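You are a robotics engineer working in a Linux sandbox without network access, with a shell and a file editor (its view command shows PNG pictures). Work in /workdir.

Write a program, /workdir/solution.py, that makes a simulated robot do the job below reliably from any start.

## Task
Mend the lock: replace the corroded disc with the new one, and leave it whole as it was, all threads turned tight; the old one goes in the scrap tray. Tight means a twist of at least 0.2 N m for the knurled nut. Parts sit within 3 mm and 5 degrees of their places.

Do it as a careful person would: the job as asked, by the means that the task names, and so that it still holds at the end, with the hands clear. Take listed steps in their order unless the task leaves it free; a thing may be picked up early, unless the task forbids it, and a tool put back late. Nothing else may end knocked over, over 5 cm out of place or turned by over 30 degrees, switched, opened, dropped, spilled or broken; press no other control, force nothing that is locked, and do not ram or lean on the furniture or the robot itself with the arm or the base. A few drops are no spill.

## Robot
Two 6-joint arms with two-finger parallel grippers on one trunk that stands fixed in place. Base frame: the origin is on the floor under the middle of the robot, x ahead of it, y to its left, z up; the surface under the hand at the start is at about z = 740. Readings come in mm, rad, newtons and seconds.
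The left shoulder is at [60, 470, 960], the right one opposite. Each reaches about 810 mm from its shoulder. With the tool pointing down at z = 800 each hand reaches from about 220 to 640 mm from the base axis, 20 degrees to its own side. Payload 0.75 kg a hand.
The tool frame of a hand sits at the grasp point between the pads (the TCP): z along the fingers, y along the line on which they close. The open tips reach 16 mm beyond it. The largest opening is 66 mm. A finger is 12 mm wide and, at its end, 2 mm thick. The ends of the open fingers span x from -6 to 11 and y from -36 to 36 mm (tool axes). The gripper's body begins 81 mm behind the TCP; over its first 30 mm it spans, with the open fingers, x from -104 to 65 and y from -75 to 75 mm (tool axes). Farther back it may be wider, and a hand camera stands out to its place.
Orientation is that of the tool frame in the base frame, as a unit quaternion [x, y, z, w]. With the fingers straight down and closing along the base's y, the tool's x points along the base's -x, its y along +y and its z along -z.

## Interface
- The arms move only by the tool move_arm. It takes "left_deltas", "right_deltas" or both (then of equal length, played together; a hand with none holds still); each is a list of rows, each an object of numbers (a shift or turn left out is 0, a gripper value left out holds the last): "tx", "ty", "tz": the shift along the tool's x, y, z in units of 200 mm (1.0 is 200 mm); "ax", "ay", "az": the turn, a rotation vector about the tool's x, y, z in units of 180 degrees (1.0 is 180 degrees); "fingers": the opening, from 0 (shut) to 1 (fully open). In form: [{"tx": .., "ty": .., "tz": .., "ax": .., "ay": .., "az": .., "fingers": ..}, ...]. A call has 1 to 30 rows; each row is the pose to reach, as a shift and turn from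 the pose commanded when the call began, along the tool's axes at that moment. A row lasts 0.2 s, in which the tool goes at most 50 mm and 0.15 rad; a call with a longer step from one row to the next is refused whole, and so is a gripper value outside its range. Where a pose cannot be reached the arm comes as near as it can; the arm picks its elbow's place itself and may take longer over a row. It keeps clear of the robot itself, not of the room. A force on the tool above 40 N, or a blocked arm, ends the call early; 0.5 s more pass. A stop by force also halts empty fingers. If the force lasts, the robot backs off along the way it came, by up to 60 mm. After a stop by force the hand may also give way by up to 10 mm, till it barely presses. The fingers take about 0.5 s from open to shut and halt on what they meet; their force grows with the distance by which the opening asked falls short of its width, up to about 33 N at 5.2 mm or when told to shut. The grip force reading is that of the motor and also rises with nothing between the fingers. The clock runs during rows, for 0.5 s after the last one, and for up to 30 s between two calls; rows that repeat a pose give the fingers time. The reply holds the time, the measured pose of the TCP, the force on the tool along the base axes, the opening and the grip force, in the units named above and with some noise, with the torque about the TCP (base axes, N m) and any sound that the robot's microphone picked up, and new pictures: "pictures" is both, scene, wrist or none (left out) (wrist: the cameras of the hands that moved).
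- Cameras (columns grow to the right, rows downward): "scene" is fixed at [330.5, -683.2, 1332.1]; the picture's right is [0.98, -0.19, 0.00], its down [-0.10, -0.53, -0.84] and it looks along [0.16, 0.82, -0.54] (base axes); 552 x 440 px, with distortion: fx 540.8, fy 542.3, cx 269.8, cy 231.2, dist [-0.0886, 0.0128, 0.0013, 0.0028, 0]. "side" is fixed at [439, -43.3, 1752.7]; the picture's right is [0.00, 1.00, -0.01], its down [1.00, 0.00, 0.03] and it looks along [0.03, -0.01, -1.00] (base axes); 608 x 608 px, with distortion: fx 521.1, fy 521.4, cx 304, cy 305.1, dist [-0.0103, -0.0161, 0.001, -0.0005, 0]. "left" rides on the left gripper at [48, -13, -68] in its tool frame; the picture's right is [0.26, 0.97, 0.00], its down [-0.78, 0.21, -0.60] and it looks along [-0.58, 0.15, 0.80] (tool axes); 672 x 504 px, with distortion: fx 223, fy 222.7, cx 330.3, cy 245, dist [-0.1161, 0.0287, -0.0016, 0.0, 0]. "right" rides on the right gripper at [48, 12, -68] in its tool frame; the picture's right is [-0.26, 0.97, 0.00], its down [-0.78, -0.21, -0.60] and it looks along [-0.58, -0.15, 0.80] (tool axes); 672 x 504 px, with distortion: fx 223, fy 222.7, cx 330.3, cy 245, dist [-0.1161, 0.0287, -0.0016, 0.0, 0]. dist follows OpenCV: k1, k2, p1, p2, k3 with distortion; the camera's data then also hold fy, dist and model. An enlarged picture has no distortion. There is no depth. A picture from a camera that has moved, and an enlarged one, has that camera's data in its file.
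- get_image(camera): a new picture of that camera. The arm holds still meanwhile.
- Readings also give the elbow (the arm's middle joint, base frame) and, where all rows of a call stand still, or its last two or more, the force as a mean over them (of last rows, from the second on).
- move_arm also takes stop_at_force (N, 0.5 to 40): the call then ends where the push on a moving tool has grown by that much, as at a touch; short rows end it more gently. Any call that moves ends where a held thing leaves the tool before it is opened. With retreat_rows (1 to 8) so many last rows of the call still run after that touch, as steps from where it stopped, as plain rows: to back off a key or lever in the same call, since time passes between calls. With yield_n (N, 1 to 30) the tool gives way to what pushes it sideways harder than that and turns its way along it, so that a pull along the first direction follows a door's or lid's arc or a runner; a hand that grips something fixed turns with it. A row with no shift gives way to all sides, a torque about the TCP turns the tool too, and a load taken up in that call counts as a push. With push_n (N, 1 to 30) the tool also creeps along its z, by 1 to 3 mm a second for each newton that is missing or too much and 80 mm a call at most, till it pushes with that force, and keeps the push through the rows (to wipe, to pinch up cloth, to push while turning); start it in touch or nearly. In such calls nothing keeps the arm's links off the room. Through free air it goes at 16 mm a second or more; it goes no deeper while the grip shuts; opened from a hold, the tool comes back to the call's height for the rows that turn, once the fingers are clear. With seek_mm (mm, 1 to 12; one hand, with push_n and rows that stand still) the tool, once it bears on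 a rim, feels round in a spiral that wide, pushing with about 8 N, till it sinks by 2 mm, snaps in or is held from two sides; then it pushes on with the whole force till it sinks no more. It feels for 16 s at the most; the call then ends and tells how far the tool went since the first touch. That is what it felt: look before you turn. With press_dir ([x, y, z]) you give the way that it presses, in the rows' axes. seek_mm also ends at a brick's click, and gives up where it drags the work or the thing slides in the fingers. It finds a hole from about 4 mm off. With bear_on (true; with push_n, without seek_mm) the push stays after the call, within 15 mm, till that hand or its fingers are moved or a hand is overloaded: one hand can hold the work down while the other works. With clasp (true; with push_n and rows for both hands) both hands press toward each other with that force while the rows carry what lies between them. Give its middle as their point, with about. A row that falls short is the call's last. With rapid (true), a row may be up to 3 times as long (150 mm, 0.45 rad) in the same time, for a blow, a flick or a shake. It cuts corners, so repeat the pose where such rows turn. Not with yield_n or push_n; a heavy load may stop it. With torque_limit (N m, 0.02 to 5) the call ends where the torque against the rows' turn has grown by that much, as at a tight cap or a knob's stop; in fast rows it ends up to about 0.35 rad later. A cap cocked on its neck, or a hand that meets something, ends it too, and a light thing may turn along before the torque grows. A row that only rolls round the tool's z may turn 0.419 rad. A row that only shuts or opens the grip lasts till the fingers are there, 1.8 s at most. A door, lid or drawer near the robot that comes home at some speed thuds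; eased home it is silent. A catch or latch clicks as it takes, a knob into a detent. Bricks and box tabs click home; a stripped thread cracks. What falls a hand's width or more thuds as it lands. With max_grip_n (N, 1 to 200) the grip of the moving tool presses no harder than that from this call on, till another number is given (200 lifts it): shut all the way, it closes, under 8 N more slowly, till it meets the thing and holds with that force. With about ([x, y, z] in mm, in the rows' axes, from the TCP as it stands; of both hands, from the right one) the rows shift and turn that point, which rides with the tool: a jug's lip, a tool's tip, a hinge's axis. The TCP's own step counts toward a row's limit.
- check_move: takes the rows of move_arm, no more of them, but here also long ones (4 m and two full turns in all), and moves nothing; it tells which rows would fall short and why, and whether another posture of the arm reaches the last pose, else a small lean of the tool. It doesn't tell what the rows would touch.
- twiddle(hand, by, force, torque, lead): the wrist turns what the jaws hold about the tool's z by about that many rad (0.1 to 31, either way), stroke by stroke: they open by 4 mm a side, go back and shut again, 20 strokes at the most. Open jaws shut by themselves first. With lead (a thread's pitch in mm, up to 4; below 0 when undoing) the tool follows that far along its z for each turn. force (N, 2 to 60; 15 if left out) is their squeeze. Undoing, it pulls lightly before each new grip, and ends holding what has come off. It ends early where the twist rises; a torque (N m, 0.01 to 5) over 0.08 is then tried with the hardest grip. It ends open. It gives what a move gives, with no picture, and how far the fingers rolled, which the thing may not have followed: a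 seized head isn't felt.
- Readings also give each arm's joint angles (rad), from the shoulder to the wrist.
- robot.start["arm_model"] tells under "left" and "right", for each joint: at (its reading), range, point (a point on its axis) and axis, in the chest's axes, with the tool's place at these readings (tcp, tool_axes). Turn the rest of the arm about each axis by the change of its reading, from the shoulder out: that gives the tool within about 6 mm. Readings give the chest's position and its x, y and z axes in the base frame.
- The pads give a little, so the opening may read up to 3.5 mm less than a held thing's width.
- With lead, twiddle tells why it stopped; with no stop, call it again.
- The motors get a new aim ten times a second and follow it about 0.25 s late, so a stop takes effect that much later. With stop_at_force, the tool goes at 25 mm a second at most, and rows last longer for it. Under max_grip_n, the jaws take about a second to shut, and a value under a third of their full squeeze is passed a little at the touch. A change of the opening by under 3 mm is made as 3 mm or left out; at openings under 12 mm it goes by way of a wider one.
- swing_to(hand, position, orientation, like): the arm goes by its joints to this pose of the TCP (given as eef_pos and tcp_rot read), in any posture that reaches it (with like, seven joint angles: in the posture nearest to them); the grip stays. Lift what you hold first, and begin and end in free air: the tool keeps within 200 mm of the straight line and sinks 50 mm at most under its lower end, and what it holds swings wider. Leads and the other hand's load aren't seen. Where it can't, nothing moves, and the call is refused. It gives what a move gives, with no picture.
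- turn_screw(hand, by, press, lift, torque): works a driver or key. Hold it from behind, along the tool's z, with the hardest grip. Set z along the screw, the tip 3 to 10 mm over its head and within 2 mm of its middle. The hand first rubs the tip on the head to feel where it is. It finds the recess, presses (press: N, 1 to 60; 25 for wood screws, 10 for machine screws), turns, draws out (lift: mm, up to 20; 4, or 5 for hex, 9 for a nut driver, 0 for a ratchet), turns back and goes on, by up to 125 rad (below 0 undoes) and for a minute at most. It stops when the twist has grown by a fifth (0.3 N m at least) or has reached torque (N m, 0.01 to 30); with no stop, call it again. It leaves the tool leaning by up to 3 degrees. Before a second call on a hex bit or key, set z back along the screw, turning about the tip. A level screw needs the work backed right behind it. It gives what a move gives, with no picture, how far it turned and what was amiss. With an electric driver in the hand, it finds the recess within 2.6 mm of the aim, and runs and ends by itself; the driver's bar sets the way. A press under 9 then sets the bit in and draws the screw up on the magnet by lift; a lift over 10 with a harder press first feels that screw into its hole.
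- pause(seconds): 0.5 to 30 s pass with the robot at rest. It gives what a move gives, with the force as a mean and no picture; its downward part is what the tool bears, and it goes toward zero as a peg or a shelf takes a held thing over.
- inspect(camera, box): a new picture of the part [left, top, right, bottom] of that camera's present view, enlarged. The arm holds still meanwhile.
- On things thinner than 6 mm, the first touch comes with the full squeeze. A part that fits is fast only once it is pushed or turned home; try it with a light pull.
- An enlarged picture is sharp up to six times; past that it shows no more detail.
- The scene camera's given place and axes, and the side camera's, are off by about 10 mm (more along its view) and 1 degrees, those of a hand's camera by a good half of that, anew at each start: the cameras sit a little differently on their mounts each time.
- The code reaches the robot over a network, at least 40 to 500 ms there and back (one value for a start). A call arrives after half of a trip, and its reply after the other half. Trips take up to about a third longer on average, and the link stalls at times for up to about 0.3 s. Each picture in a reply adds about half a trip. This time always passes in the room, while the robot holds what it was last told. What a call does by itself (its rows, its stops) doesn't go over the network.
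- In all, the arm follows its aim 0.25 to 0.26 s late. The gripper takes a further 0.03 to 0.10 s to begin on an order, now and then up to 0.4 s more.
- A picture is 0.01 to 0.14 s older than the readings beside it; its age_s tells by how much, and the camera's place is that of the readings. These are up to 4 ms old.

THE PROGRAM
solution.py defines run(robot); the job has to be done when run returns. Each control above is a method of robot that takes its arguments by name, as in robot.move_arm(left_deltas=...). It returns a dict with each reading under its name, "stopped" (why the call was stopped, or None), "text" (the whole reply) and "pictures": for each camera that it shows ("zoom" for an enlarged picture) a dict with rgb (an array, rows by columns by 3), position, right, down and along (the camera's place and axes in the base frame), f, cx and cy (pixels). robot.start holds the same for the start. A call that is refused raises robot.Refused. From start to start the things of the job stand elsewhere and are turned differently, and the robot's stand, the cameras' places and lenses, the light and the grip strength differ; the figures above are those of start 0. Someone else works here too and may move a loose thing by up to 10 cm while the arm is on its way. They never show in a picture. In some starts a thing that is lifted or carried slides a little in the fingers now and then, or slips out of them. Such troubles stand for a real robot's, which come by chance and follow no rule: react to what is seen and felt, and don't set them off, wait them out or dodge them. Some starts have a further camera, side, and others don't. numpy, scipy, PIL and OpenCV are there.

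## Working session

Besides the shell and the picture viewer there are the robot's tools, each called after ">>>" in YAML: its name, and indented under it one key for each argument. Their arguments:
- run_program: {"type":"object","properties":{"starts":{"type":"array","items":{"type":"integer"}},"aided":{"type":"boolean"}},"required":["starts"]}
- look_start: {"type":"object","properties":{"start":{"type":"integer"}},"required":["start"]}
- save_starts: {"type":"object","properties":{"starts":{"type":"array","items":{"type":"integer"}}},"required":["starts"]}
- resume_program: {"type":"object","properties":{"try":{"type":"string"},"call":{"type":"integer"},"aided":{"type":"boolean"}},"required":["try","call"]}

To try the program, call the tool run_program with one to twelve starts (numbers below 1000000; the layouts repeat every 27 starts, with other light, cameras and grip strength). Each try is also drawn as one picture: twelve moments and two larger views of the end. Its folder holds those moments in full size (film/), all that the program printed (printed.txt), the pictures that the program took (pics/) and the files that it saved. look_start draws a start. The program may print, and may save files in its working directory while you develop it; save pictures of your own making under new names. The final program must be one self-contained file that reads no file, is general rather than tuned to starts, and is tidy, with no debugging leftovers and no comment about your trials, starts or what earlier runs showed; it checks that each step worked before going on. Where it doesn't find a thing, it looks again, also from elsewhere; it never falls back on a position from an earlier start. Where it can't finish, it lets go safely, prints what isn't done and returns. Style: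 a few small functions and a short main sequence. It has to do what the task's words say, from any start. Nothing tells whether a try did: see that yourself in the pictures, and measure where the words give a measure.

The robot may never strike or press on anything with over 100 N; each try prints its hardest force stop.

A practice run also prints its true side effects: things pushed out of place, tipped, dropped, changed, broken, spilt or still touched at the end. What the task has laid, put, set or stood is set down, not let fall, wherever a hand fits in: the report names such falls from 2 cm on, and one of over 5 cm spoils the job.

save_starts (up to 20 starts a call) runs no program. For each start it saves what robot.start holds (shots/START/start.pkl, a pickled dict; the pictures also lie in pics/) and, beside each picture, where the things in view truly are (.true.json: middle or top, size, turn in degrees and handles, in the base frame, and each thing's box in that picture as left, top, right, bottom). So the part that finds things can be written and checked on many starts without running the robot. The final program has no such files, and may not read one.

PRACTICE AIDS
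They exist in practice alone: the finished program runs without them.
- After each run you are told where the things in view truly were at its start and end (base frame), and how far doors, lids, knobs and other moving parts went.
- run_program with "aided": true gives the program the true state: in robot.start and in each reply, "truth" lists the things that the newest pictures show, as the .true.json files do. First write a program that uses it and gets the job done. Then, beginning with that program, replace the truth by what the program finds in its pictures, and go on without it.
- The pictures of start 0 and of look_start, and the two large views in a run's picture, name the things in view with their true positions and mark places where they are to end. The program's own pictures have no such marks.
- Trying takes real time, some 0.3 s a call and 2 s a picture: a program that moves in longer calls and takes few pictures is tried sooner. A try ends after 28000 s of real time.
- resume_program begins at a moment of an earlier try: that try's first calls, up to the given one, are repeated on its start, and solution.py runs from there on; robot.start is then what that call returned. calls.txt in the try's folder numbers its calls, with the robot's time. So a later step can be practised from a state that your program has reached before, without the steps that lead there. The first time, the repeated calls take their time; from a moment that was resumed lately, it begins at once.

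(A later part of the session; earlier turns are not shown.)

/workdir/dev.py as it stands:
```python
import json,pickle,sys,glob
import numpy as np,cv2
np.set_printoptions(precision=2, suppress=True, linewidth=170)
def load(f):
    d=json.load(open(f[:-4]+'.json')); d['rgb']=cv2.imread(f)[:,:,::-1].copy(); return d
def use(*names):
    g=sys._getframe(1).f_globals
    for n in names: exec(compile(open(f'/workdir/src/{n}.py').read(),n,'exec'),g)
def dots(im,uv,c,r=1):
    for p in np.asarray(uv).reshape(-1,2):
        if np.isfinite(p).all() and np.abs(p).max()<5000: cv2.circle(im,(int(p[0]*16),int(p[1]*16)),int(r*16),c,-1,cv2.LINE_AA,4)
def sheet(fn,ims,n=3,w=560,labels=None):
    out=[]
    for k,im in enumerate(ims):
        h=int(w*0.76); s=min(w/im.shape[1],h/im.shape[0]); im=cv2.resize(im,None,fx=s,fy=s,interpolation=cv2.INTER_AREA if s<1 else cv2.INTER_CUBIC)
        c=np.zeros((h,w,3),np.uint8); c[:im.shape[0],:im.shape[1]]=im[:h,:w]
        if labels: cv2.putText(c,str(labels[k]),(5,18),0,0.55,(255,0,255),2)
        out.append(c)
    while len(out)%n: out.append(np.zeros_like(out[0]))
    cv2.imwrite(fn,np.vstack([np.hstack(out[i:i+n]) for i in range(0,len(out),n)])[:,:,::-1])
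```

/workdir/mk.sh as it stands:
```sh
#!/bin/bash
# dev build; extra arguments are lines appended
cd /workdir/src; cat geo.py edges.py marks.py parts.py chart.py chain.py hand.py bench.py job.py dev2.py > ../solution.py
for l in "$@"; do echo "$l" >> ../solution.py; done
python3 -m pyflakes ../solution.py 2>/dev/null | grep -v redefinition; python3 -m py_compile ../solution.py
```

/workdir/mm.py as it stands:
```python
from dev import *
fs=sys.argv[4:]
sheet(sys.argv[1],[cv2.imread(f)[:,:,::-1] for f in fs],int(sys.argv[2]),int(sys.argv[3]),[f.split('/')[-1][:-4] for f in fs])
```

```bash
cd /workdir && cat src/parts.py src/chart.py src/chain.py; ./mk.sh; ls bak; ls runs | tail -30
```

```text
# Colours against the table's own, as logarithms: red over green, green over blue, and green. Gleam pales some.
TINTS = {"table": [(0, 0, 0)], "shade": [(0.04, 0.1, -0.45)], "paper": [(-0.03, -0.14, 0.07)], "wood": [(0.22, 0.3, -0.6)],
         "orange": [(0.44, 0.72, -0.42), (0.4, 0.48, -0.38), (0.2, 0.2, -0.15)], "green": [(-0.54, 0.06, -0.5)],
         "brass": [(0.26, 0.89, -0.71), (0.16, 0.78, -0.2), (0.03, 0.36, 0.05)], "red": [(1.05, -0.04, -1.14)],
         "grey": [(0.02, -0.06, -0.45)], "black": [(0, -0.13, -1.1)]}


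@dataclass(eq=False)
class Kind:
    """A sort of thing. Its origin is the middle of its underside; x points to its key, a notch or a mark."""
    name: str
    colours: tuple
    body: list
    key: Solid = None
    under: tuple = ()       # what shows only when it has toppled
    rings: tuple = (0, 0)   # radius of a hub or bore that tells its top, or its underside, from the other
    hold: float = 0.0       # height of the fingertips on it
    width: float = 0.0
    opening: float = 0.0
    headings: tuple = tuple(range(-180, 180, 10))       # ways in which it lies firmly in the fingers
    on_lock: tuple = ()     # those that suit on the lock, where not all do
    catch: float = 0.0      # height over its seat at which it meets the tip of its pin
    rest: float = 0.0       # height over its seat to which it slides by itself
    righted: "Kind" = None  # of a toppled part: what a quarter turn back about its y axis makes of it

    @property
    def solids(self):
        return self.body + [self.key] * (self.key is not None)

    @property
    def size(self):
        """Half its depth, half its length, and its height."""
        return np.vstack([solid.corners for solid in self.body]).max(0)

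    @property
    def proper(self):
        """The same sort of thing, the right way up."""
        return self if self.righted is None else self.righted.proper

    @property
    def oblong(self):
        return self.size[1] > 1.2 * self.size[0]

    def bulk(self, margin=0.0):
        """A plain solid round it."""
        depth, length, height = self.size + margin
        return Solid(block(depth, length, -margin, height) if self.oblong
                     else drum((depth, -margin), (depth, height), count=16))


def face(corners, cue, spacing=1.0):
    """A flat mark, hole or face on a part, which hides nothing."""
    return Solid([(x, y, z - k) for x, y, z in corners for k in (0, 0.01)], cue, spacing, opaque=False)


def slot(inner, outer, half, height):
    return [(x, y, height) for x in (inner, outer) for y in (-half, half)]


def disc(name, colour, cue):
    body = [Solid(drum((15, 0), (15, 9)), cue, 1.5), Solid(drum((7, 9), (7, 12))),
            face(drum((15, 9.02)), ANY, 1.5), face(drum((3.5, 12.02), count=20), ANY)]
    under = (face(drum((15, -0.02)), ANY, 1.5), face(drum((3.5, -0.02), count=20), ANY))
    return Kind(name, (colour,), body, face(slot(9.5, 14.8, 2.5, 9.05), ANY, 0.6), under, (7, 0), hold=3.5, width=30, opening=38,
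                headings=tuple(np.arange(-157.5, 180, 45)), on_lock=(-67.5, 67.5), catch=27)


DISC, NEW_DISC = disc("disc", "brass", ANY), disc("new disc", "brass", WARM)
OLD_DISC = disc("corroded disc", "green", COOL)
KNOB = Kind("knob", ("orange",), [Solid(drum((12.62, 0), (12.62, 10.5), (12.23, 14.8), (11.76, 16.42), (10.8, 17)), WARM, 1.5)],
            face(slot(3.0, 11.0, 0.94, 17.2), COOL, 0.6),
            (face(drum((3.2, -0.05), count=20), DARK), face(drum((12.7, 11.4)), ANY, 1.5)), (0, 3.2), hold=4.5, width=25, opening=40, catch=9, rest=1.3)
NUT = Kind("nut", ("grey", "shade"), [Solid(drum((14, 4), (14, 14)), ANY, 2.5), face(drum((13.9, 14.05)), ANY, 1.5),
                           face(drum((3.25, 14.05), count=20), DARK)],
           under=(Solid(drum((8.9, 0), (8.9, 4)), ANY, 1.5), face(drum((13.9, 3.95)), ANY, 1.5),
                  face(drum((3.25, -0.05), count=20), ANY)), rings=(0, 8.9), hold=6, width=28, opening=42, catch=11, rest=6)
COVER = Kind("cover", ("black", "grey"), [Solid(block(26.75, 104.1, 0, 17.5), DULL, 3)], hold=4, width=54, opening=66,
             headings=(-90, 90), catch=12.5)
TRAY = Kind("scrap tray", ("red",), [Solid(block(45, 60, 0, 22))])
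TRAY_FLOOR = 4.0

# The lock's own frame lies on the table under the middle of the cover; y runs from the nut to the knobs.
DISC_SEAT, COVER_SEAT, NUT_SEAT, KNOB_SEAT = 33.0, 32.0, 50.0, 51.0
WOOD = Solid(block(41.2, 124.8, 0, 27.5, (28.4, 0.9)), WARM, 3)
WOOD_BULK = Solid(WOOD.corners)
SHUT = Solid(block(26.75, 104.1, 29, 49.5), DULL, 3)
PLATE = Solid(block(26.7, 104, 29, 32.3), COOL, 3)
FENCE = Solid([(x, y, z) for x in (19.2, 23) for y in (-60.5, 88.4) for z in (32, 35.1)], DARK, 3)
PIN = [Solid(drum((3, 33), (3, 58.5), (2, 60), count=16)), face(drum((2, 60.1), count=16), ANY, 0.7)]
BARE_STUD = Solid(drum((3, 49.6), (3, 58.5), (2, 60), y=STUD, count=16), BRIGHT, 0.5)
LOCK_BULK = [WOOD, Solid(block(12, 148, 0, 8)), Solid(block(27, 104, 0, 35)),
             *(Solid(drum((4, 0), (4, 62), y=y, count=8)) for y in (*SPINDLES, STUD))]


def placed(solids, place):
    return [Solid(carried(place, solid.corners), solid.cue, solid.spacing, solid.opaque) for solid in solids]


def attitudes(kind):
    """A round part as it stands, as it lies on its side with its top toward x, and as it lies upside down."""
    radius, _, height = kind.size
    whole = [*kind.body, *kind.under]
    side = replace(kind, body=placed(whole, pose((-height / 2, 0, radius), turn([0, np.pi / 2, 0]))), key=None,
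                   hold=radius - 5, headings=(0, 180), righted=kind)
    flipped = replace(kind, body=placed(whole, pose((0, 0, height), turn([0, np.pi, 0]))), key=None,
                      hold=4, headings=KNOB.headings, righted=side)
    return kind, side, flipped


def matcher(view, solids, others, numerals=None):
    """What a fit goes by: the outline of these solids and, given their height, the cover's numerals."""
    def match(seen, reach):
        matches = edge_matches(view, seen, outline(solids, seen, others), reach)
        if numerals is None:
            return matches
        above = [solid for solid in solids if solid.top > numerals + 1]
        return np.vstack([matches, numeral_matches(view, seen, numerals, [(above, seen), *others], 1.5 * reach)])
    return match


def keyed(view, seen, kind, others):
    """The part turned about its axis to where its notch or mark shows, and how clearly it does."""
    edges = kind.key.outline(inverse(seen)[:3, 3])
    turned, merits = [seen @ upright((0, 0, 0), yaw) for yaw in np.radians(np.arange(0, 360, 2))], []
    for option in turned:
        spots, normals = across(view, option, edges)
        width = 0.6 * view.focal[0] / option[2, 3]
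        inner, outer = view.sample(spots - width * normals), view.sample(spots + width * normals)
        clear = np.minimum(np.linalg.norm(inner - outer, axis=1) / 25, 1) * agreement(inner, outer, edges[:, 6:])
        merits.append(np.mean(clear * (edges[:, 0] < edges[:, 0].max() - 0.1)))
    merits = np.array(merits) * ~hidden(np.array([carried(option, edges[:, :3].mean(0)) for option in turned]), others)
    return turned[merits.argmax()], merits.max()


def fit_part(view, start, kind, others, reach, tilt):
    """A part's pose in the camera's frame, from a start that is right to within reach (mm).

    Also gives the share of its outline that was found, and how clearly its key shows.
    """
    middle, scale = (0, 0, kind.size[2] / 2), view.focal[0] / start[2, 3]
    shifts = lattice((reach, reach, min(reach, 6)), max(0.6, reach / 12))
    seen, _ = best_shift(view, start, outline(kind.body, start, others), shifts, max(3, 0.8 * scale))
    match = matcher(view, kind.body, others, 18 if kind is COVER else None)
    leeway = [4, 4, 4, tilt, tilt, 0.08 if kind.oblong else 1e-3]
    seen, share = fit(view, seen, match, leeway, (14, 9, 6, 4, 3), middle)
    if kind.key is None or share < 0.3:
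        return seen, share, 1.0
    seen, clear = keyed(view, seen, kind, others)
    leeway = [1, 1, 1, tilt / 3, tilt / 3, 0.1]
    return fit(view, seen, matcher(view, kind.solids, others), leeway, (4, 3, 3), middle)[0], share, clear


def shows_ring(view, seen, radius, height):
    """Whether an edge runs along a fair share of this circle on a part."""
    circles = np.reshape(drum(*[(r, height) for r in radius + np.arange(-1.3, 1.4, 0.2)], count=120), (-1, 120, 3))
    tones = cv2.blur(view.sample(view.pixels(carried(seen, circles))), (7, 1))
    return np.percentile(np.linalg.norm(tones[3:] - tones[:-3], axis=2).max(0), 70) > 8.5


def recognise(view, start, kind, others, reach, any_way):
    """The way of lying, and the pose, with which a part best explains a picture; and the share of it that was found."""
    guesses = [(kind, np.eye(4))]
    if kind is COVER:
        ends = [upright((0, y - SPINDLES[1], 0), yaw) for y in SPINDLES for yaw in (0, np.pi)] if reach > 8 else [np.eye(4)]
        middle = pose(UP * kind.size[2] / 2)
        guesses = [(kind, end @ middle @ pose(axes=turn([0, roll, 0])) @ inverse(middle))
                   for end in ends for roll in ((0, -0.2, 0.2, -0.4, 0.4) if any_way else [0])]
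    elif any_way:
        proper, side, flipped = attitudes(kind.proper)
        ringed, plain = (proper, flipped) if proper.rings[0] else (flipped, proper)
        seen = fit_part(view, start, ringed, others, reach, 0.03)[0]
        guesses = [(ringed if shows_ring(view, seen, max(kind.rings), ringed.size[2]) else plain, np.eye(4))]
        guesses += [(side, upright((0, 0, 0), yaw)) for yaw in np.radians(np.arange(0, 360, 15))]
    options = []
    for kind, shift in guesses:
        seen, share, _ = fit_part(view, start @ shift, kind, others, reach, 0.1 if kind is COVER and any_way else 0.03)
        numerals = len(numeral_matches(view, seen, 18, others, 2)) / 2 if kind is COVER else 0
        options.append((share + numerals / 30, kind, seen, share))
    return max(options, key=lambda option: option[0])[1:]


CELL = 2.0
CELLS = np.stack(np.meshgrid(np.arange(196, 760, CELL), np.arange(-600, 600, CELL), indexing="ij"), -1)
UNSEEN = -1
BARE = ("table", "shade")


def colour_number(name):
    return list(TINTS).index(name)


def chart(view, eye, others, height):
    """The name of the colour, by number, that a picture shows at this height in each cell."""
    points = carried(inverse(eye), np.dstack([CELLS, np.broadcast_to(height, CELLS.shape[:2])]))
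    spots = view.pixels(points)
    shown = view.shows(spots, 4) & (spots[..., 1] < 0.7 * view.size[1]) & (points[..., 2] > 20)
    shown[shown] = ~hidden(points[shown], others)
    colours = np.log(view.sample(spots, view.rgb)[shown] + 8.0)
    lit = colours[:, 1] >= np.percentile(colours[:, 1], 30)
    tints = (colours - np.median(colours[lit], axis=0)) @ np.array([[1, 0, 0], [-1, 1, 1], [0, -1, 0]])
    apart = [np.linalg.norm((tints[:, None] - some) / (0.1, 0.14, 0.35), axis=2).min(1) for some in TINTS.values()]
    names = np.full(shown.shape, UNSEEN)
    names[shown] = np.argmin(apart, axis=0)
    return names


def votes(charts, *colours):
    """For each cell: 1 where the charts show one of these colours, -1 where another, 0 where none shows it."""
    charts = np.array(charts)
    seen = (charts != UNSEEN).sum(0)
    alike = np.isin(charts, [colour_number(name) for name in colours]).sum(0)
    return ((2 * alike - seen) / np.maximum(seen, 1)).astype(np.float32)


def footprint(kind, yaw, margin):
    """The cells that a thing covers, with a margin, round the middle of a square."""
    half = int(np.linalg.norm(kind.size[:2]) / CELL) + 25
    corners = (kind.body[0].corners @ turn(UP * yaw).T)[:, 1::-1] / CELL + half
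    outside = np.ones((2 * half + 1,) * 2, np.uint8)
    cv2.fillConvexPoly(outside, cv2.convexHull(corners.round().astype(np.int32)), 0)
    return (cv2.distanceTransform(outside, cv2.DIST_L2, 5) * CELL <= margin).astype(np.float32)


def likeness(names, kind, ground, weight):
    """For each cell: how well a thing there explains a chart, with this weight on the ground round it; and its yaw."""
    alike, bare = votes([names], *kind.colours), votes([names], *set(ground) - set(kind.colours))
    yaws = np.radians(np.arange(-90, 90, 4)) if kind.oblong else np.zeros(1)
    merits = []
    for yaw in yaws:
        inside, ring = footprint(kind, yaw, 0), footprint(kind, yaw, 16) - footprint(kind, yaw, 6)
        merits.append((1 - weight) * cv2.filter2D(alike, -1, inside / inside.sum(), borderType=cv2.BORDER_CONSTANT)
                      + weight * cv2.filter2D(bare, -1, ring / ring.sum(), borderType=cv2.BORDER_CONSTANT))
    return np.max(merits, 0), yaws[np.argmax(merits, 0)]


def distances(place):
    return np.linalg.norm(CELLS - place[:2, 3], axis=2)


def covered(solids):
    """The cells over which these solids stand."""
    cells = np.zeros(CELLS.shape[:2], np.uint8)
    for solid in solids:
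        corners = (solid.corners[:, :2] - CELLS[0, 0])[:, ::-1] / CELL
        cv2.fillConvexPoly(cells, cv2.convexHull(corners.round().astype(np.int32)), 1)
    return cells > 0


def knob_rows(names, table):
    """Poses that the lock could have, by three orange knobs in a row on this chart."""
    orange = np.isin(names, [colour_number("orange"), colour_number("brass")]).astype(np.uint8)
    _, _, stats, middles = cv2.connectedComponentsWithStats(orange)
    knobs = middles[(stats[:, 4] * CELL ** 2 > 200) & (stats[:, 4] * CELL ** 2 < 1300), ::-1] * CELL + CELLS[0, 0]
    for first, middle, last in itertools.permutations(knobs, 3):
        along = first - last
        if np.linalg.norm(first + last - 2 * middle) < 12 and abs(np.linalg.norm(along) - np.ptp(SPINDLES)) < 12:
            yield upright((*middle, table), np.arctan2(-along[0], along[1])) @ pose((0, -SPINDLES[1], 0))


def levelled(points, places):
    """The upright pose that best carries these points onto those places."""
    a, b = points - points.mean(0), places - places.mean(0)
    yaw = np.arctan2(np.cross(a, b)[:, 2].sum(), (a * b)[:, :2].sum())
    return upright(places.mean(0) - turn(UP * yaw) @ points.mean(0), yaw)


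class Chain:
    """The six moving joints of one arm."""
    MOVING = [0, 1, 3, 4, 5, 6]

    def __init__(self, model, chest):
        self.rest = np.array(model["at"])[self.MOVING]
        self.range = np.array(model["range"])[self.MOVING]
        self.points = carried(chest, np.array(model["point"])[self.MOVING])
        self.axes = unit(np.array(model["axis"])[self.MOVING]) @ chest[:3, :3].T
        self.tool = chest @ pose(model["tcp"], Rotation.from_matrix(np.array(model["tool_axes"]).T).as_matrix())

    def frames(self, joints):
        links = [np.eye(4)]
        for point, axes in zip(self.points, turn(self.axes * (joints - self.rest)[:, None])):
            links.append(links[-1] @ pose(point - axes @ point, axes))
        return links

    def pose(self, joints):
        return self.frames(joints)[-1] @ self.tool

    def slopes(self, joints):
        """The tool's shift and turn for a turn of each joint, and the tool's pose."""
        links = self.frames(joints)
        tool = links[-1] @ self.tool
        axes = np.array([link[:3, :3] @ axis for link, axis in zip(links, self.axes)])
        points = np.array([carried(link, point) for link, point in zip(links, self.points)])
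        return np.vstack([np.cross(axes, tool[:3, 3] - points).T, axes.T]), tool

    def solve(self, goal, near):
        """Joint angles for a pose of the tool, or None where it is out of reach."""
        joints = np.array(near, float)
        for _ in range(40):
            slopes, tool = self.slopes(joints)
            step = np.linalg.lstsq(slopes, gap(tool, goal), rcond=1e-9)[0]
            size = np.abs(step).max()
            joints = np.clip(joints + step * min(1.0, 0.25 / (size + 1e-12)), *self.range.T)
            if size < 1e-6:
                return joints
        return None


def leaning(place, heading, lean):
    """Tool pose with the fingers down, their tips swung out toward the heading."""
    return pose(place, turn(UP * heading) @ turn([0, -lean, 0]) @ np.diag([-1.0, 1.0, -1.0]))


def short_steps(chain, start, aims, spin):
    """The same way through these joint aims, in steps that fit in a row."""
    for aim in aims:
        step = gap(chain.pose(start), chain.pose(aim))
        count = int(max(np.linalg.norm(step[:3]) / 44, np.linalg.norm(step[3:]) / spin)) + 1
        yield from np.linspace(start, aim, count + 1)[1:]
        start = aim
src_028
src_030
src_033
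src_036
032_start238
032_start239
032_start240
032_start241
033_start248
033_start249
033_start250
033_start251
033_start252
033_start253
033_start255
033_start256
033_start257
033_start259
033_start262
033_start265
034_start257
035_start257
036_start302
036_start303
036_start304
036_start305
036_start306
036_start309
036_start311
036_start313
036_start316
036_start319
036_start329
036_start340
```

>>> run_program:
  starts: [309,313,319,351,352,356,359,363,367,370,373,374]
  aided: true

```text
start 309: the program ran to its end; ended at 1350 s after 630 calls; force stops 0; side effects: none; picture: runs/037_start309/film.png
truly, at the start (base frame, mm): disc middle [564.0, -82.0, 746.0], turned 159.0 degrees; lock cover middle [467.0, 22.0, 781.0], turned -90.0 degrees; knurled nut middle [467.0, -52.0, 797.0], turned -90.0 degrees; lock knob middle [467.0, 95.0, 799.0], turned -90.0 degrees; lock knob middle [467.0, 49.0, 799.0], turned -90.0 degrees; lock knob middle [467.0, 3.0, 799.0], turned -90.0 degrees; scrap top [374.0, 270.0, 744.0], turned -74.0 degrees; scrap tray middle [374.0, 270.0, 751.0], turned -74.0 degrees
truly, at the end (base frame, mm): disc middle [467.0, 95.0, 779.0], turned -90.0 degrees; disc middle [467.0, 48.0, 779.0], turned -90.0 degrees; disc middle [467.0, 3.0, 779.0], turned -90.0 degrees; lock cover middle [466.0, 22.0, 781.0], turned -90.0 degrees; knurled nut middle [467.0, -52.0, 797.0], turned 74.0 degrees; lock knob middle [467.0, 94.0, 799.0], turned -89.0 degrees; lock knob middle [467.0, 48.0, 799.0], turned -89.0 degrees; lock knob middle [467.0, 2.0, 799.0], turned -90.0 degrees; corroded disc middle [376.0, 272.0, 750.0], turned -100.0 degrees; scrap top [374.0, 270.0, 744.0], turned -74.0 degrees; scrap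 tray middle [374.0, 270.0, 751.0], turned -74.0 degrees
The lock is mended.

start 313: the program ran to its end; ended at 1132 s after 687 calls; force stops 0; side effects: none; picture: runs/037_start313/film.png
truly, at the start (base frame, mm): disc middle [557.0, 17.0, 746.0], turned -46.0 degrees; lock cover middle [467.0, 22.0, 781.0], turned -90.0 degrees; knurled nut middle [467.0, -52.0, 797.0], turned -90.0 degrees; lock knob middle [467.0, 95.0, 799.0], turned -90.0 degrees; lock knob middle [467.0, 49.0, 799.0], turned -90.0 degrees; lock knob middle [467.0, 3.0, 799.0], turned -90.0 degrees; scrap top [410.0, 278.0, 744.0], turned -85.0 degrees; scrap tray middle [410.0, 278.0, 751.0], turned -85.0 degrees; leaflet middle [741.0, -54.0, 873.0], turned -104.0 degrees
truly, at the end (base frame, mm): disc middle [467.0, 49.0, 779.0], turned -90.0 degrees; lock cover middle [467.0, 22.0, 781.0], turned -90.0 degrees; knurled nut middle [467.0, -52.0, 797.0], turned 64.0 degrees; lock knob middle [467.0, 94.0, 799.0], turned -89.0 degrees; lock knob middle [467.0, 48.0, 799.0], turned -89.0 degrees; lock knob middle [467.0, 2.0, 799.0], turned -88.0 degrees; corroded disc middle [413.0, 276.0, 750.0], turned -87.0 degrees; scrap top [410.0, 278.0, 744.0], turned -85.0 degrees; scrap tray middle [410.0, 278.0, 751.0], turned -85.0 degrees
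The lock is mended.

start 319: the program ran to its end; ended at 1196 s after 588 calls; force stops 0; side effects: none; picture: runs/037_start319/film.png
truly, at the start (base frame, mm): disc middle [249.0, 56.0, 746.0], turned -113.0 degrees; lock cover middle [467.0, 22.0, 781.0], turned -90.0 degrees; knurled nut middle [467.0, -52.0, 797.0], turned -90.0 degrees; lock knob middle [467.0, 95.0, 799.0], turned -90.0 degrees; lock knob middle [467.0, 49.0, 799.0], turned -90.0 degrees; lock knob middle [467.0, 3.0, 799.0], turned -90.0 degrees; scrap top [434.0, 269.0, 744.0], turned -104.0 degrees; scrap tray middle [434.0, 269.0, 751.0], turned -104.0 degrees
truly, at the end (base frame, mm): disc middle [467.0, 95.0, 779.0], turned -90.0 degrees; disc middle [249.0, 56.0, 746.0], turned -113.0 degrees; disc middle [467.0, 3.0, 779.0], turned -90.0 degrees; lock cover middle [313.0, -38.0, 755.0], turned -71.0 degrees; knurled nut middle [316.0, -244.0, 747.0], turned -10.0 degrees; lock knob middle [315.0, 202.0, 748.0], turned -90.0 degrees; lock knob middle [336.0, 131.0, 748.0], turned -90.0 degrees; lock knob middle [359.0, 60.0, 748.0], turned -89.0 degrees; corroded disc middle [440.0, 267.0, 750.0], turned -82.0 degrees; scrap top [434.0, 269.0, 744.0], turned -104.0 degrees; scrap tray middle [434.0, 269.0, 751.0], turned -104.0 degrees
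Gave up: the new disc can't be taken. Not done: put on the new disc; put on the cover; screw the nut tight; press on knob 1; press on knob 2; press on knob 3.

start 351: the program ran to its end; ended at 1211 s after 641 calls; force stops 0; side effects: none; picture: runs/037_start351/film.png
truly, at the start (base frame, mm): disc middle [322.0, 194.0, 746.0], turned -169.0 degrees; lock cover middle [467.0, 22.0, 781.0], turned -90.0 degrees; knurled nut middle [467.0, -52.0, 797.0], turned -90.0 degrees; lock knob middle [467.0, 95.0, 799.0], turned -90.0 degrees; lock knob middle [467.0, 49.0, 799.0], turned -90.0 degrees; lock knob middle [467.0, 3.0, 799.0], turned -90.0 degrees; scrap top [553.0, 272.0, 744.0], turned -88.0 degrees; leaflet middle [678.0, -100.0, 873.0], turned -75.0 degrees; scrap tray middle [553.0, 272.0, 751.0], turned -88.0 degrees
truly, at the end (base frame, mm): disc middle [467.0, 95.0, 779.0], turned -90.0 degrees; disc middle [467.0, 48.0, 779.0], turned -90.0 degrees; disc middle [467.0, 3.0, 779.0], turned -90.0 degrees; lock cover middle [466.0, 23.0, 781.0], turned -90.0 degrees; knurled nut middle [467.0, -52.0, 797.0], turned 32.0 degrees; lock knob middle [467.0, 94.0, 799.0], turned -90.0 degrees; lock knob middle [467.0, 48.0, 799.0], turned -89.0 degrees; lock knob middle [467.0, 2.0, 799.0], turned -89.0 degrees; corroded disc middle [556.0, 272.0, 750.0], turned -49.0 degrees; scrap top [553.0, 272.0, 744.0], turned -87.0 degrees; scrap tray middle [553.0, 272.0, 751.0], turned -87.0 degrees
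The lock is mended.

start 352: the program ran to its end; ended at 1480 s after 791 calls; force stops 0; side effects: none; picture: runs/037_start352/film.png
truly, at the start (base frame, mm): disc middle [277.0, -110.0, 746.0], turned -108.0 degrees; lock cover middle [467.0, 72.0, 781.0], turned -90.0 degrees; knurled nut middle [467.0, -2.0, 797.0], turned -90.0 degrees; lock knob middle [467.0, 144.0, 799.0], turned -90.0 degrees; lock knob middle [467.0, 98.0, 799.0], turned -90.0 degrees; lock knob middle [467.0, 53.0, 799.0], turned -90.0 degrees; scrap top [411.0, 363.0, 744.0], turned -109.0 degrees; scrap tray middle [411.0, 363.0, 751.0], turned -109.0 degrees
truly, at the end (base frame, mm): disc middle [467.0, 145.0, 779.0], turned -90.0 degrees; disc middle [467.0, 99.0, 779.0], turned -90.0 degrees; disc middle [467.0, 53.0, 779.0], turned -90.0 degrees; lock cover middle [466.0, 73.0, 781.0], turned -90.0 degrees; knurled nut middle [467.0, -2.0, 797.0], turned 136.0 degrees; lock knob middle [467.0, 144.0, 799.0], turned -88.0 degrees; lock knob middle [467.0, 98.0, 799.0], turned -89.0 degrees; lock knob middle [467.0, 52.0, 799.0], turned -89.0 degrees; corroded disc middle [415.0, 367.0, 750.0], turned -35.0 degrees; scrap top [411.0, 363.0, 744.0], turned -109.0 degrees; scrap tray middle [411.0, 363.0, 751.0], turned -109.0 degrees
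The lock is mended.

start 356: the program ran to its end; ended at 1590 s after 903 calls; force stops 0; side effects: none; picture: runs/037_start356/film.png
truly, at the start (base frame, mm): disc middle [553.0, 17.0, 746.0], turned -146.0 degrees; lock cover middle [467.0, 23.0, 781.0], turned -90.0 degrees; knurled nut middle [467.0, -51.0, 797.0], turned -90.0 degrees; lock knob middle [467.0, 95.0, 799.0], turned -90.0 degrees; lock knob middle [467.0, 49.0, 799.0], turned -90.0 degrees; lock knob middle [467.0, 3.0, 799.0], turned -90.0 degrees; scrap top [411.0, 283.0, 744.0], turned -126.0 degrees; scrap tray middle [411.0, 283.0, 751.0], turned -126.0 degrees; leaflet middle [745.0, 18.0, 873.0], turned -107.0 degrees
truly, at the end (base frame, mm): disc middle [467.0, 49.0, 779.0], turned -91.0 degrees; lock cover middle [466.0, 23.0, 781.0], turned -90.0 degrees; knurled nut middle [467.0, -51.0, 797.0], turned 6.0 degrees; lock knob middle [467.0, 95.0, 799.0], turned -90.0 degrees; lock knob middle [467.0, 49.0, 799.0], turned -90.0 degrees; lock knob middle [467.0, 3.0, 799.0], turned -88.0 degrees; corroded disc middle [413.0, 279.0, 750.0], turned -97.0 degrees; scrap top [412.0, 283.0, 744.0], turned -126.0 degrees; scrap tray middle [412.0, 283.0, 751.0], turned -126.0 degrees
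The lock is mended.

start 359: the program ran to its end; ended at 54 s after 52 calls; force stops 0; side effects: none; picture: runs/037_start359/film.png
truly, at the start (base frame, mm): disc middle [559.0, 113.0, 746.0], turned -176.0 degrees; lock cover middle [467.0, 22.0, 781.0], turned -90.0 degrees; knurled nut middle [467.0, -52.0, 797.0], turned -90.0 degrees; lock knob middle [467.0, 95.0, 799.0], turned -90.0 degrees; lock knob middle [467.0, 49.0, 799.0], turned -90.0 degrees; lock knob middle [467.0, 3.0, 799.0], turned -90.0 degrees; scrap top [385.0, 306.0, 744.0], turned -76.0 degrees; scrap tray middle [385.0, 306.0, 751.0], turned -76.0 degrees; leaflet middle [738.0, 45.0, 873.0], turned -86.0 degrees
truly, at the end (base frame, mm): disc middle [559.0, 113.0, 746.0], turned -176.0 degrees; lock cover middle [467.0, 22.0, 781.0], turned -90.0 degrees; knurled nut middle [467.0, -52.0, 797.0], turned -90.0 degrees; lock knob middle [467.0, 95.0, 799.0], turned -90.0 degrees; lock knob middle [467.0, 49.0, 799.0], turned -90.0 degrees; lock knob middle [467.0, 3.0, 799.0], turned -90.0 degrees; scrap top [385.0, 306.0, 744.0], turned -76.0 degrees; scrap tray middle [385.0, 306.0, 751.0], turned -76.0 degrees
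Gave up: the right camera does not see its fingers. Not done: ready the hands; find the lock, the tray and the new disc; take off knob 1; take off knob 2; take off knob 3; take off the nut; take off the cover; find the corroded disc; lay the corroded disc in the tray; put on the new disc; put on the cover; screw the nut tight; press on knob 1; press on knob 2; press on knob 3.

start 363: the program ran to its end; ended at 1308 s after 659 calls; force stops 0; side effects: none; picture: runs/037_start363/film.png
truly, at the start (base frame, mm): disc middle [564.0, -82.0, 746.0], turned 159.0 degrees; lock cover middle [467.0, 22.0, 781.0], turned -90.0 degrees; knurled nut middle [467.0, -52.0, 797.0], turned -90.0 degrees; lock knob middle [467.0, 95.0, 799.0], turned -90.0 degrees; lock knob middle [467.0, 49.0, 799.0], turned -90.0 degrees; lock knob middle [467.0, 3.0, 799.0], turned -90.0 degrees; scrap top [374.0, 270.0, 744.0], turned -74.0 degrees; scrap tray middle [374.0, 270.0, 751.0], turned -74.0 degrees; leaflet middle [778.0, -4.0, 873.0], turned -81.0 degrees
truly, at the end (base frame, mm): disc middle [467.0, 95.0, 779.0], turned -90.0 degrees; disc middle [467.0, 49.0, 779.0], turned -90.0 degrees; disc middle [467.0, 3.0, 779.0], turned -90.0 degrees; lock cover middle [466.0, 22.0, 781.0], turned -90.0 degrees; knurled nut middle [467.0, -52.0, 797.0], turned 74.0 degrees; lock knob middle [467.0, 94.0, 799.0], turned -89.0 degrees; lock knob middle [467.0, 48.0, 799.0], turned -89.0 degrees; lock knob middle [467.0, 3.0, 799.0], turned -90.0 degrees; corroded disc middle [377.0, 272.0, 750.0], turned -99.0 degrees; scrap top [373.0, 270.0, 744.0], turned -74.0 degrees; scrap tray middle [373.0, 270.0, 751.0], turned -74.0 degrees
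The lock is mended.

start 367: the program ran to its end; ended at 1104 s after 661 calls; force stops 0; side effects: none; picture: runs/037_start367/film.png
truly, at the start (base frame, mm): disc middle [557.0, 17.0, 746.0], turned -46.0 degrees; lock cover middle [467.0, 22.0, 781.0], turned -90.0 degrees; knurled nut middle [467.0, -52.0, 797.0], turned -90.0 degrees; lock knob middle [467.0, 95.0, 799.0], turned -90.0 degrees; lock knob middle [467.0, 49.0, 799.0], turned -90.0 degrees; lock knob middle [467.0, 3.0, 799.0], turned -90.0 degrees; scrap top [410.0, 278.0, 744.0], turned -85.0 degrees; scrap tray middle [410.0, 278.0, 751.0], turned -85.0 degrees; leaflet middle [741.0, -54.0, 873.0], turned -104.0 degrees
truly, at the end (base frame, mm): disc middle [467.0, 49.0, 779.0], turned -90.0 degrees; lock cover middle [468.0, 22.0, 781.0], turned -90.0 degrees; knurled nut middle [467.0, -52.0, 797.0], turned 48.0 degrees; lock knob middle [467.0, 94.0, 799.0], turned -88.0 degrees; lock knob middle [467.0, 48.0, 799.0], turned -89.0 degrees; lock knob middle [467.0, 3.0, 799.0], turned -89.0 degrees; corroded disc middle [413.0, 277.0, 750.0], turned -86.0 degrees; scrap top [410.0, 277.0, 744.0], turned -85.0 degrees; scrap tray middle [410.0, 277.0, 751.0], turned -85.0 degrees
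The lock is mended.

start 370: the program ran to its end; ended at 1199 s after 630 calls; force stops 0; side effects: none; picture: runs/037_start370/film.png
truly, at the start (base frame, mm): disc middle [615.0, -213.0, 746.0], turned 58.0 degrees; lock cover middle [467.0, 22.0, 781.0], turned -90.0 degrees; knurled nut middle [467.0, -52.0, 797.0], turned -90.0 degrees; lock knob middle [467.0, 95.0, 799.0], turned -90.0 degrees; lock knob middle [467.0, 49.0, 799.0], turned -90.0 degrees; lock knob middle [467.0, 3.0, 799.0], turned -90.0 degrees; scrap top [437.0, 287.0, 744.0], turned -96.0 degrees; scrap tray middle [437.0, 287.0, 751.0], turned -96.0 degrees; leaflet middle [731.0, 135.0, 873.0], turned -87.0 degrees
truly, at the end (base frame, mm): disc middle [467.0, 48.0, 779.0], turned -90.0 degrees; lock cover middle [468.0, 22.0, 781.0], turned -90.0 degrees; knurled nut middle [467.0, -51.0, 797.0], turned 58.0 degrees; lock knob middle [467.0, 95.0, 799.0], turned -90.0 degrees; lock knob middle [467.0, 49.0, 799.0], turned -90.0 degrees; lock knob middle [467.0, 2.0, 799.0], turned -89.0 degrees; corroded disc middle [439.0, 286.0, 750.0], turned -76.0 degrees; scrap top [437.0, 287.0, 744.0], turned -96.0 degrees; scrap tray middle [437.0, 287.0, 751.0], turned -96.0 degrees
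The lock is mended.

start 373: the program ran to its end; ended at 1370 s after 749 calls; force stops 0; side effects: none; picture: runs/037_start373/film.png
truly, at the start (base frame, mm): disc middle [249.0, 56.0, 746.0], turned -113.0 degrees; lock cover middle [467.0, 23.0, 781.0], turned -90.0 degrees; knurled nut middle [467.0, -51.0, 797.0], turned -90.0 degrees; lock knob middle [467.0, 95.0, 799.0], turned -90.0 degrees; lock knob middle [467.0, 49.0, 799.0], turned -90.0 degrees; lock knob middle [467.0, 3.0, 799.0], turned -90.0 degrees; scrap top [434.0, 269.0, 744.0], turned -104.0 degrees; scrap tray middle [434.0, 269.0, 751.0], turned -104.0 degrees
truly, at the end (base frame, mm): disc middle [467.0, 49.0, 779.0], turned -90.0 degrees; lock cover middle [466.0, 23.0, 781.0], turned -90.0 degrees; knurled nut middle [467.0, -51.0, 797.0], turned 74.0 degrees; lock knob middle [467.0, 95.0, 799.0], turned -89.0 degrees; lock knob middle [467.0, 49.0, 799.0], turned -89.0 degrees; lock knob middle [467.0, 3.0, 799.0], turned -91.0 degrees; corroded disc middle [436.0, 268.0, 750.0], turned -34.0 degrees; scrap top [434.0, 269.0, 744.0], turned -104.0 degrees; scrap tray middle [434.0, 269.0, 751.0], turned -104.0 degrees
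The lock is mended.

start 374: the program ran to its end; ended at 1170 s after 735 calls; force stops 0; side effects: none; picture: runs/037_start374/film.png
truly, at the start (base frame, mm): disc middle [348.0, 11.0, 746.0], turned -144.0 degrees; lock cover middle [467.0, 72.0, 781.0], turned -90.0 degrees; knurled nut middle [467.0, -2.0, 797.0], turned -90.0 degrees; lock knob middle [467.0, 144.0, 799.0], turned -90.0 degrees; lock knob middle [467.0, 98.0, 799.0], turned -90.0 degrees; lock knob middle [467.0, 53.0, 799.0], turned -90.0 degrees; scrap top [444.0, 331.0, 744.0], turned -96.0 degrees; scrap tray middle [444.0, 331.0, 751.0], turned -96.0 degrees
truly, at the end (base frame, mm): disc middle [466.0, 99.0, 779.0], turned -90.0 degrees; lock cover middle [467.0, 73.0, 781.0], turned -90.0 degrees; knurled nut middle [467.0, -2.0, 797.0], turned 49.0 degrees; lock knob middle [467.0, 144.0, 799.0], turned -90.0 degrees; lock knob middle [467.0, 99.0, 799.0], turned -92.0 degrees; lock knob middle [467.0, 52.0, 799.0], turned -90.0 degrees; corroded disc middle [445.0, 330.0, 750.0], turned -37.0 degrees; scrap top [444.0, 330.0, 744.0], turned -96.0 degrees; scrap tray middle [444.0, 330.0, 751.0], turned -96.0 degrees
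The lock is mended.
```

```bash
cd /workdir && cp -r src bak/src_037 && grep -E "TROUBLE|!!.*stopped|CRASH" runs/037_*/dev.txt | grep -v "it sank and bears" | cut -c1-220; echo; cat runs/037_start359/dev.txt | head -30; ls runs/037_start359 | head -40
```

```text
runs/037_start319/dev.txt:[312] TROUBLE the new disc can't be taken
runs/037_start319/dev.txt:[373] TROUBLE the new disc can't be taken
runs/037_start319/dev.txt:[427] TROUBLE the new disc can't be taken
runs/037_start319/dev.txt:[480] TROUBLE the new disc can't be taken
runs/037_start319/dev.txt:[536] TROUBLE the new disc can't be taken
runs/037_start319/dev.txt:[579] TROUBLE the new disc can't be taken
runs/037_start351/dev.txt:[210] !! left t 452.5 [465.6  24.  873.2] F [-0.3  0.6 -2.2] w 0.0 stopped in row 7 (left hand): the held thing left the tool; the commanded pose is now the measured one []
runs/037_start351/dev.txt:[210] TROUBLE the left arm was stopped: stopped in row 7 (left hand): the held thing left the tool; the commanded pose is now the measured one
runs/037_start351/dev.txt:[253] !! left t 516.9 [466.6  47.3 804. ] F [ 0.   0.5 -2.8] w 0.0 stopped in row 9 (left hand): the held thing left the tool; the commanded pose is now the measured one []
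runs/037_start351/dev.txt:[253] TROUBLE the left arm was stopped: stopped in row 9 (left hand): the held thing left the tool; the commanded pose is now the measured one
runs/037_start356/dev.txt:[188] !! right t 365.8 [ 316.  -229.1  774.5] F [0.7 1.7 1.9] w 0.0 stopped in row 7 (right hand): the held thing left the tool; the commanded pose is now the measured one []
runs/037_start356/dev.txt:[188] TROUBLE the right arm was stopped: stopped in row 7 (right hand): the held thing left the tool; the commanded pose is now the measured one
runs/037_start359/dev.txt:[8] TROUBLE the right camera does not see its fingers
runs/037_start359/dev.txt:[16] TROUBLE the right camera does not see its fingers
runs/037_start359/dev.txt:[24] TROUBLE the right camera does not see its fingers
runs/037_start359/dev.txt:[32] TROUBLE the right camera does not see its fingers
runs/037_start359/dev.txt:[40] TROUBLE the right camera does not see its fingers
runs/037_start359/dev.txt:[48] TROUBLE the right camera does not see its fingers
runs/037_start363/dev.txt:[373] !! right t 752.8 [ 385.8 -180.6  774.3] F [1.  1.5 1.4] w 0.0 stopped in row 10 (right hand): the held thing left the tool; the commanded pose is now the measured one []
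runs/037_start363/dev.txt:[373] TROUBLE the right arm was stopped: stopped in row 10 (right hand): the held thing left the tool; the commanded pose is now the measured one
runs/037_start373/dev.txt:[269] !! left t 538.2 [247.   57.6 778.5] F [-2.4  3.7 -0.6] w 0.0 stopped in row 10 (left hand): the held thing left the tool; the commanded pose is now the measured one []
runs/037_start373/dev.txt:[269] TROUBLE the left arm was stopped: stopped in row 10 (left hand): the held thing left the tool; the commanded pose is now the measured one
runs/037_start373/dev.txt:[287] !! left t 577.7 [245.7  60.8 836.9] F [-0.7 -0.1 -0.8] w 0.0 stopped in row 7 (left hand): the held thing left the tool; the commanded pose is now the measured one []
runs/037_start373/dev.txt:[287] TROUBLE the left arm was stopped: stopped in row 7 (left hand): the held thing left the tool; the commanded pose is now the measured one

[0] ===== 0 ready the hands t 0.0 real 0
[8] TROUBLE the right camera does not see its fingers
[16] TROUBLE the right camera does not see its fingers
[24] TROUBLE the right camera does not see its fingers
[32] TROUBLE the right camera does not see its fingers
[40] TROUBLE the right camera does not see its fingers
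[48] TROUBLE the right camera does not see its fingers
[52] END real 94
calls.txt
d0002_001.jpg
d0004_002.jpg
d0006_003.jpg
d0008_004.jpg
d0010_005.jpg
d0012_006.jpg
d0014_007.jpg
d0016_008.jpg
d0018_009.jpg
d0020_010.jpg
d0022_011.jpg
d0024_012.jpg
d0026_013.jpg
d0028_014.jpg
d0030_015.jpg
d0032_016.jpg
d0034_017.jpg
d0036_018.jpg
d0038_019.jpg
d0040_020.jpg
d0042_021.jpg
d0044_022.jpg
d0046_023.jpg
d0048_024.jpg
dev.txt
film
film.png
log.pkl
pics
printed.txt
solution.py
start.pkl
states.pkl
```

```bash
cd /workdir && grep -n "=====" runs/037_start319/dev.txt; awk '/===== 9/{f=1} f' runs/037_start319/dev.txt | head -50 | cut -c1-230
```

```text
1:[0] ===== 0 ready the hands t 0.0 real 0
2:[4] ===== 1 find the lock, the tray and the new disc t None real 8
7:[28] ===== 2 take off knob 1 t None real 62
18:[53] ===== 3 take off knob 2 t 85.8 real 125
29:[77] ===== 4 take off knob 3 t 121.4 real 179
40:[101] ===== 5 take off the nut t 156.1 real 228
69:[204] ===== 6 take off the cover t 411.9 real 566
79:[228] ===== 7 find the corroded disc t 453.0 real 620
83:[233] ===== 8 lay the corroded disc in the tray t None real 627
94:[259] ===== 9 put on the new disc t None real 681
[259] ===== 9 put on the new disc t None real 681
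[259] grasp new disc left 0.6 -66.0 0.2
[259] grasp new disc left 4.8 -22.0 0.4
[263]   examine new disc up 0.0 [  1.3 -16.    2.7] [ 0. -0.  0.] at [249.3  94.  744.9] -0.0 T[249.  56. 746.] z740.0 y-113.0 t0
[267] candidate new disc 0.81 [252.  56.] was [248. 110.]
[268]   examine new disc up 0.82 [ 2.5 -2.1 -1.9] [  0.   -1.2 -21.1] at [254.5  53.9 740.3] -21.1 T[249.  56. 746.] z740.0 y-113.0 t0
[268] grasp new disc right 9.9 147.0 0.3
[275]   examine new disc up 0.56 [0.3 8.7 3.4] [ 0.2  0.8 99.6] at [254.7  62.6 743.7] 78.5 T[249.  56. 746.] z740.0 y-113.0 t0
[275] grasp new disc left 6.2 -34.0 0.3
[283]   examine new disc up 0.88 [-3.  -8.5 -1.6] [  1.4  -1.9 -95.6] at [251.7  54.1 742.1] -17.1 T[249.  56. 746.] z740.0 y-113.0 t0
[283] grasp new disc right 8.0 140.0 0.4
[291]   examine new disc up 0.58 [5.8 7.7 2.2] [  0.5   1.  124.2] at [257.3  61.9 744.3] 107.1 T[249.  56. 746.] z740.0 y-113.0 t0
[291] grasp new disc right 9.0 130.0 0.4
[296]   examine new disc up 0.58 [ 0.6 -1.1  1. ] [ -0.6   0.6 -10.2] at [258.   60.9 745.3] 96.9 T[249.  56. 746.] z740.0 y-113.0 t0
[298]   examine new disc up 0.52 [ 0.7  0.6 -1.4] [  -1.8   -0.  -171.2] at [258.8  61.6 743.9] -74.4 T[249.  56. 746.] z740.0 y-113.0 t0
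[304] candidate new disc 0.8 [252.  54.] was [258.1  60.9]
[305]   examine new disc up 0.8 [ 1.7  0.2 -1.7] [   1.4   -1.1 -155.4] at [253.7  54.2 740.5] -58.6 T[249.  56. 746.] z740.0 y-113.0 t0
[305] grasp new disc right 6.5 144.0 0.35
[312]   examine new disc up 0.56 [2.3 8.1 3.7] [  0.7   1.1 152.2] at [255.9  62.4 744.2] 93.6 T[249.  56. 746.] z740.0 y-113.0 t0
[312] TROUBLE the new disc can't be taken
[314] grasp new disc left 10.0 -38.0 0.4
[321]   examine new disc up 0.86 [-4.5 -8.  -1.8] [   0.7    0.1 -138.7] at [251.5  54.4 742.4] -45.1 T[249.  56. 746.] z740.0 y-113.0 t0
[321] grasp new disc right 6.3 157.0 0.3
[329]   examine new disc up 0.53 [2.6 8.8 1.2] [ -0.1   1.2 110. ] at [254.   63.1 743.6] 64.9 T[249.  56. 746.] z740.0 y-113.0 t0
[336] candidate new disc 0.79 [252.  54.] was [251.4  54.4]
[337]   examine new disc up 0.8 [ 1.7  0.5 -1.5] [ -0.6  -1.4 -11.5] at [253.7  54.5 740.7] -56.6 T[249.  56. 746.] z740.0 y-113.0 t0
[337] grasp new disc right 5.9 146.0 0.35
[344]   examine new disc up 0.55 [2.5 7.7 3.6] [  0.4   1.3 144.1] at [256.1  62.2 744.3] 87.5 T[249.  56. 746.] z740.0 y-113.0 t0
[344] grasp new disc right 9.7 155.0 0.25
[349]   examine new disc up 0.58 [-2.9  0.8 -0.8] [ -0.6   0.7 -34.2] at [253.3  63.1 743.5] 53.3 T[249.  56. 746.] z740.0 y-113.0 t0
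[349] grasp new disc left 9.2 -37.0 0.4
[357]   examine new disc up 0.84 [-1.9 -8.8 -1. ] [  0.9  -0.  -99.6] at [251.4  54.4 742.6] -46.3 T[249.  56. 746.] z740.0 y-113.0 t0
[357] grasp new disc right 6.2 156.0 0.35
[365]   examine new disc up 0.53 [3.5 8.6 1.3] [  0.3   1.3 119.5] at [254.9  62.9 743.9] 73.2 T[249.  56. 746.] z740.0 y-113.0 t0
[372] candidate new disc 0.8 [252.  54.] was [251.4  54.4]
[373]   examine new disc up 0.78 [ 1.6  0.1 -1.7] [ -0.6  -1.3 -11.3] at [253.6  54.1 740.5] -57.6 T[249.  56. 746.] z740.0 y-113.0 t0
[373] TROUBLE the new disc can't be taken
[375] grasp new disc right 6.3 145.0 0.35
[382]   examine new disc up 0.57 [2.5 7.9 3.9] [  0.6   1.2 147.8] at [256.   62.  744.3] 90.2 T[249.  56. 746.] z740.0 y-113.0 t0
[382] grasp new disc left 9.6 -36.0 0.3
[390]   examine new disc up 0.87 [-4.6 -8.  -2.1] [   1.    -1.5 -110.1] at [251.5  54.2 742.3] -19.9 T[249.  56. 746.] z740.0 y-113.0 t0
[390] grasp new disc right 9.3 148.0 0.35
[398]   examine new disc up 0.56 [4.2 8.3 1.8] [  0.3   1.1 106.1] at [255.6  62.6 744.1] 86.2 T[249.  56. 746.] z740.0 y-113.0 t0
[398] grasp new disc right 8.4 154.0 0.25
[403]   examine new disc up 0.59 [-2.4  0.6 -0.4] [ -0.6   0.6 -34.8] at [253.2  63.2 743.7] 51.4 T[249.  56. 746.] z740.0 y-113.0 t0
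[403] grasp new disc left 9.0 -39.0 0.4
[411]   examine new disc up 0.84 [-2.  -9.  -1.1] [  1.   -0.1 -97.6] at [251.3  54.2 742.6] -46.2 T[249.  56. 746.] z740.0 y-113.0 t0
[411] grasp new disc right 6.2 156.0 0.35
[419]   examine new disc up 0.53 [3.5 8.9 1.2] [  0.2   1.3 120.7] at [254.8  63.  743.8] 74.6 T[249.  56. 746.] z740.0 y-113.0 t0
[426] candidate new disc 0.8 [252.  54.] was [251.3  54.2]
```

```bash
cd /workdir && python3 mm.py v/a.png 3 520 runs/037_start359/d0002_001.jpg runs/037_start359/d0004_002.jpg runs/037_start359/d0006_003.jpg runs/037_start319/d0263_*.jpg runs/037_start319/d0268_*.jpg runs/037_start319/d0275_*.jpg runs/037_start319/d0283_*.jpg runs/037_start319/d0291_*.jpg runs/037_start319/d0305_*.jpg; ls runs/037_start359/pics | head
```

```text
000_left.json
000_left.png
000_right.json
000_right.png
000_scene.json
000_scene.png
000_side.json
000_side.png
002_zoom.json
002_zoom.png
```

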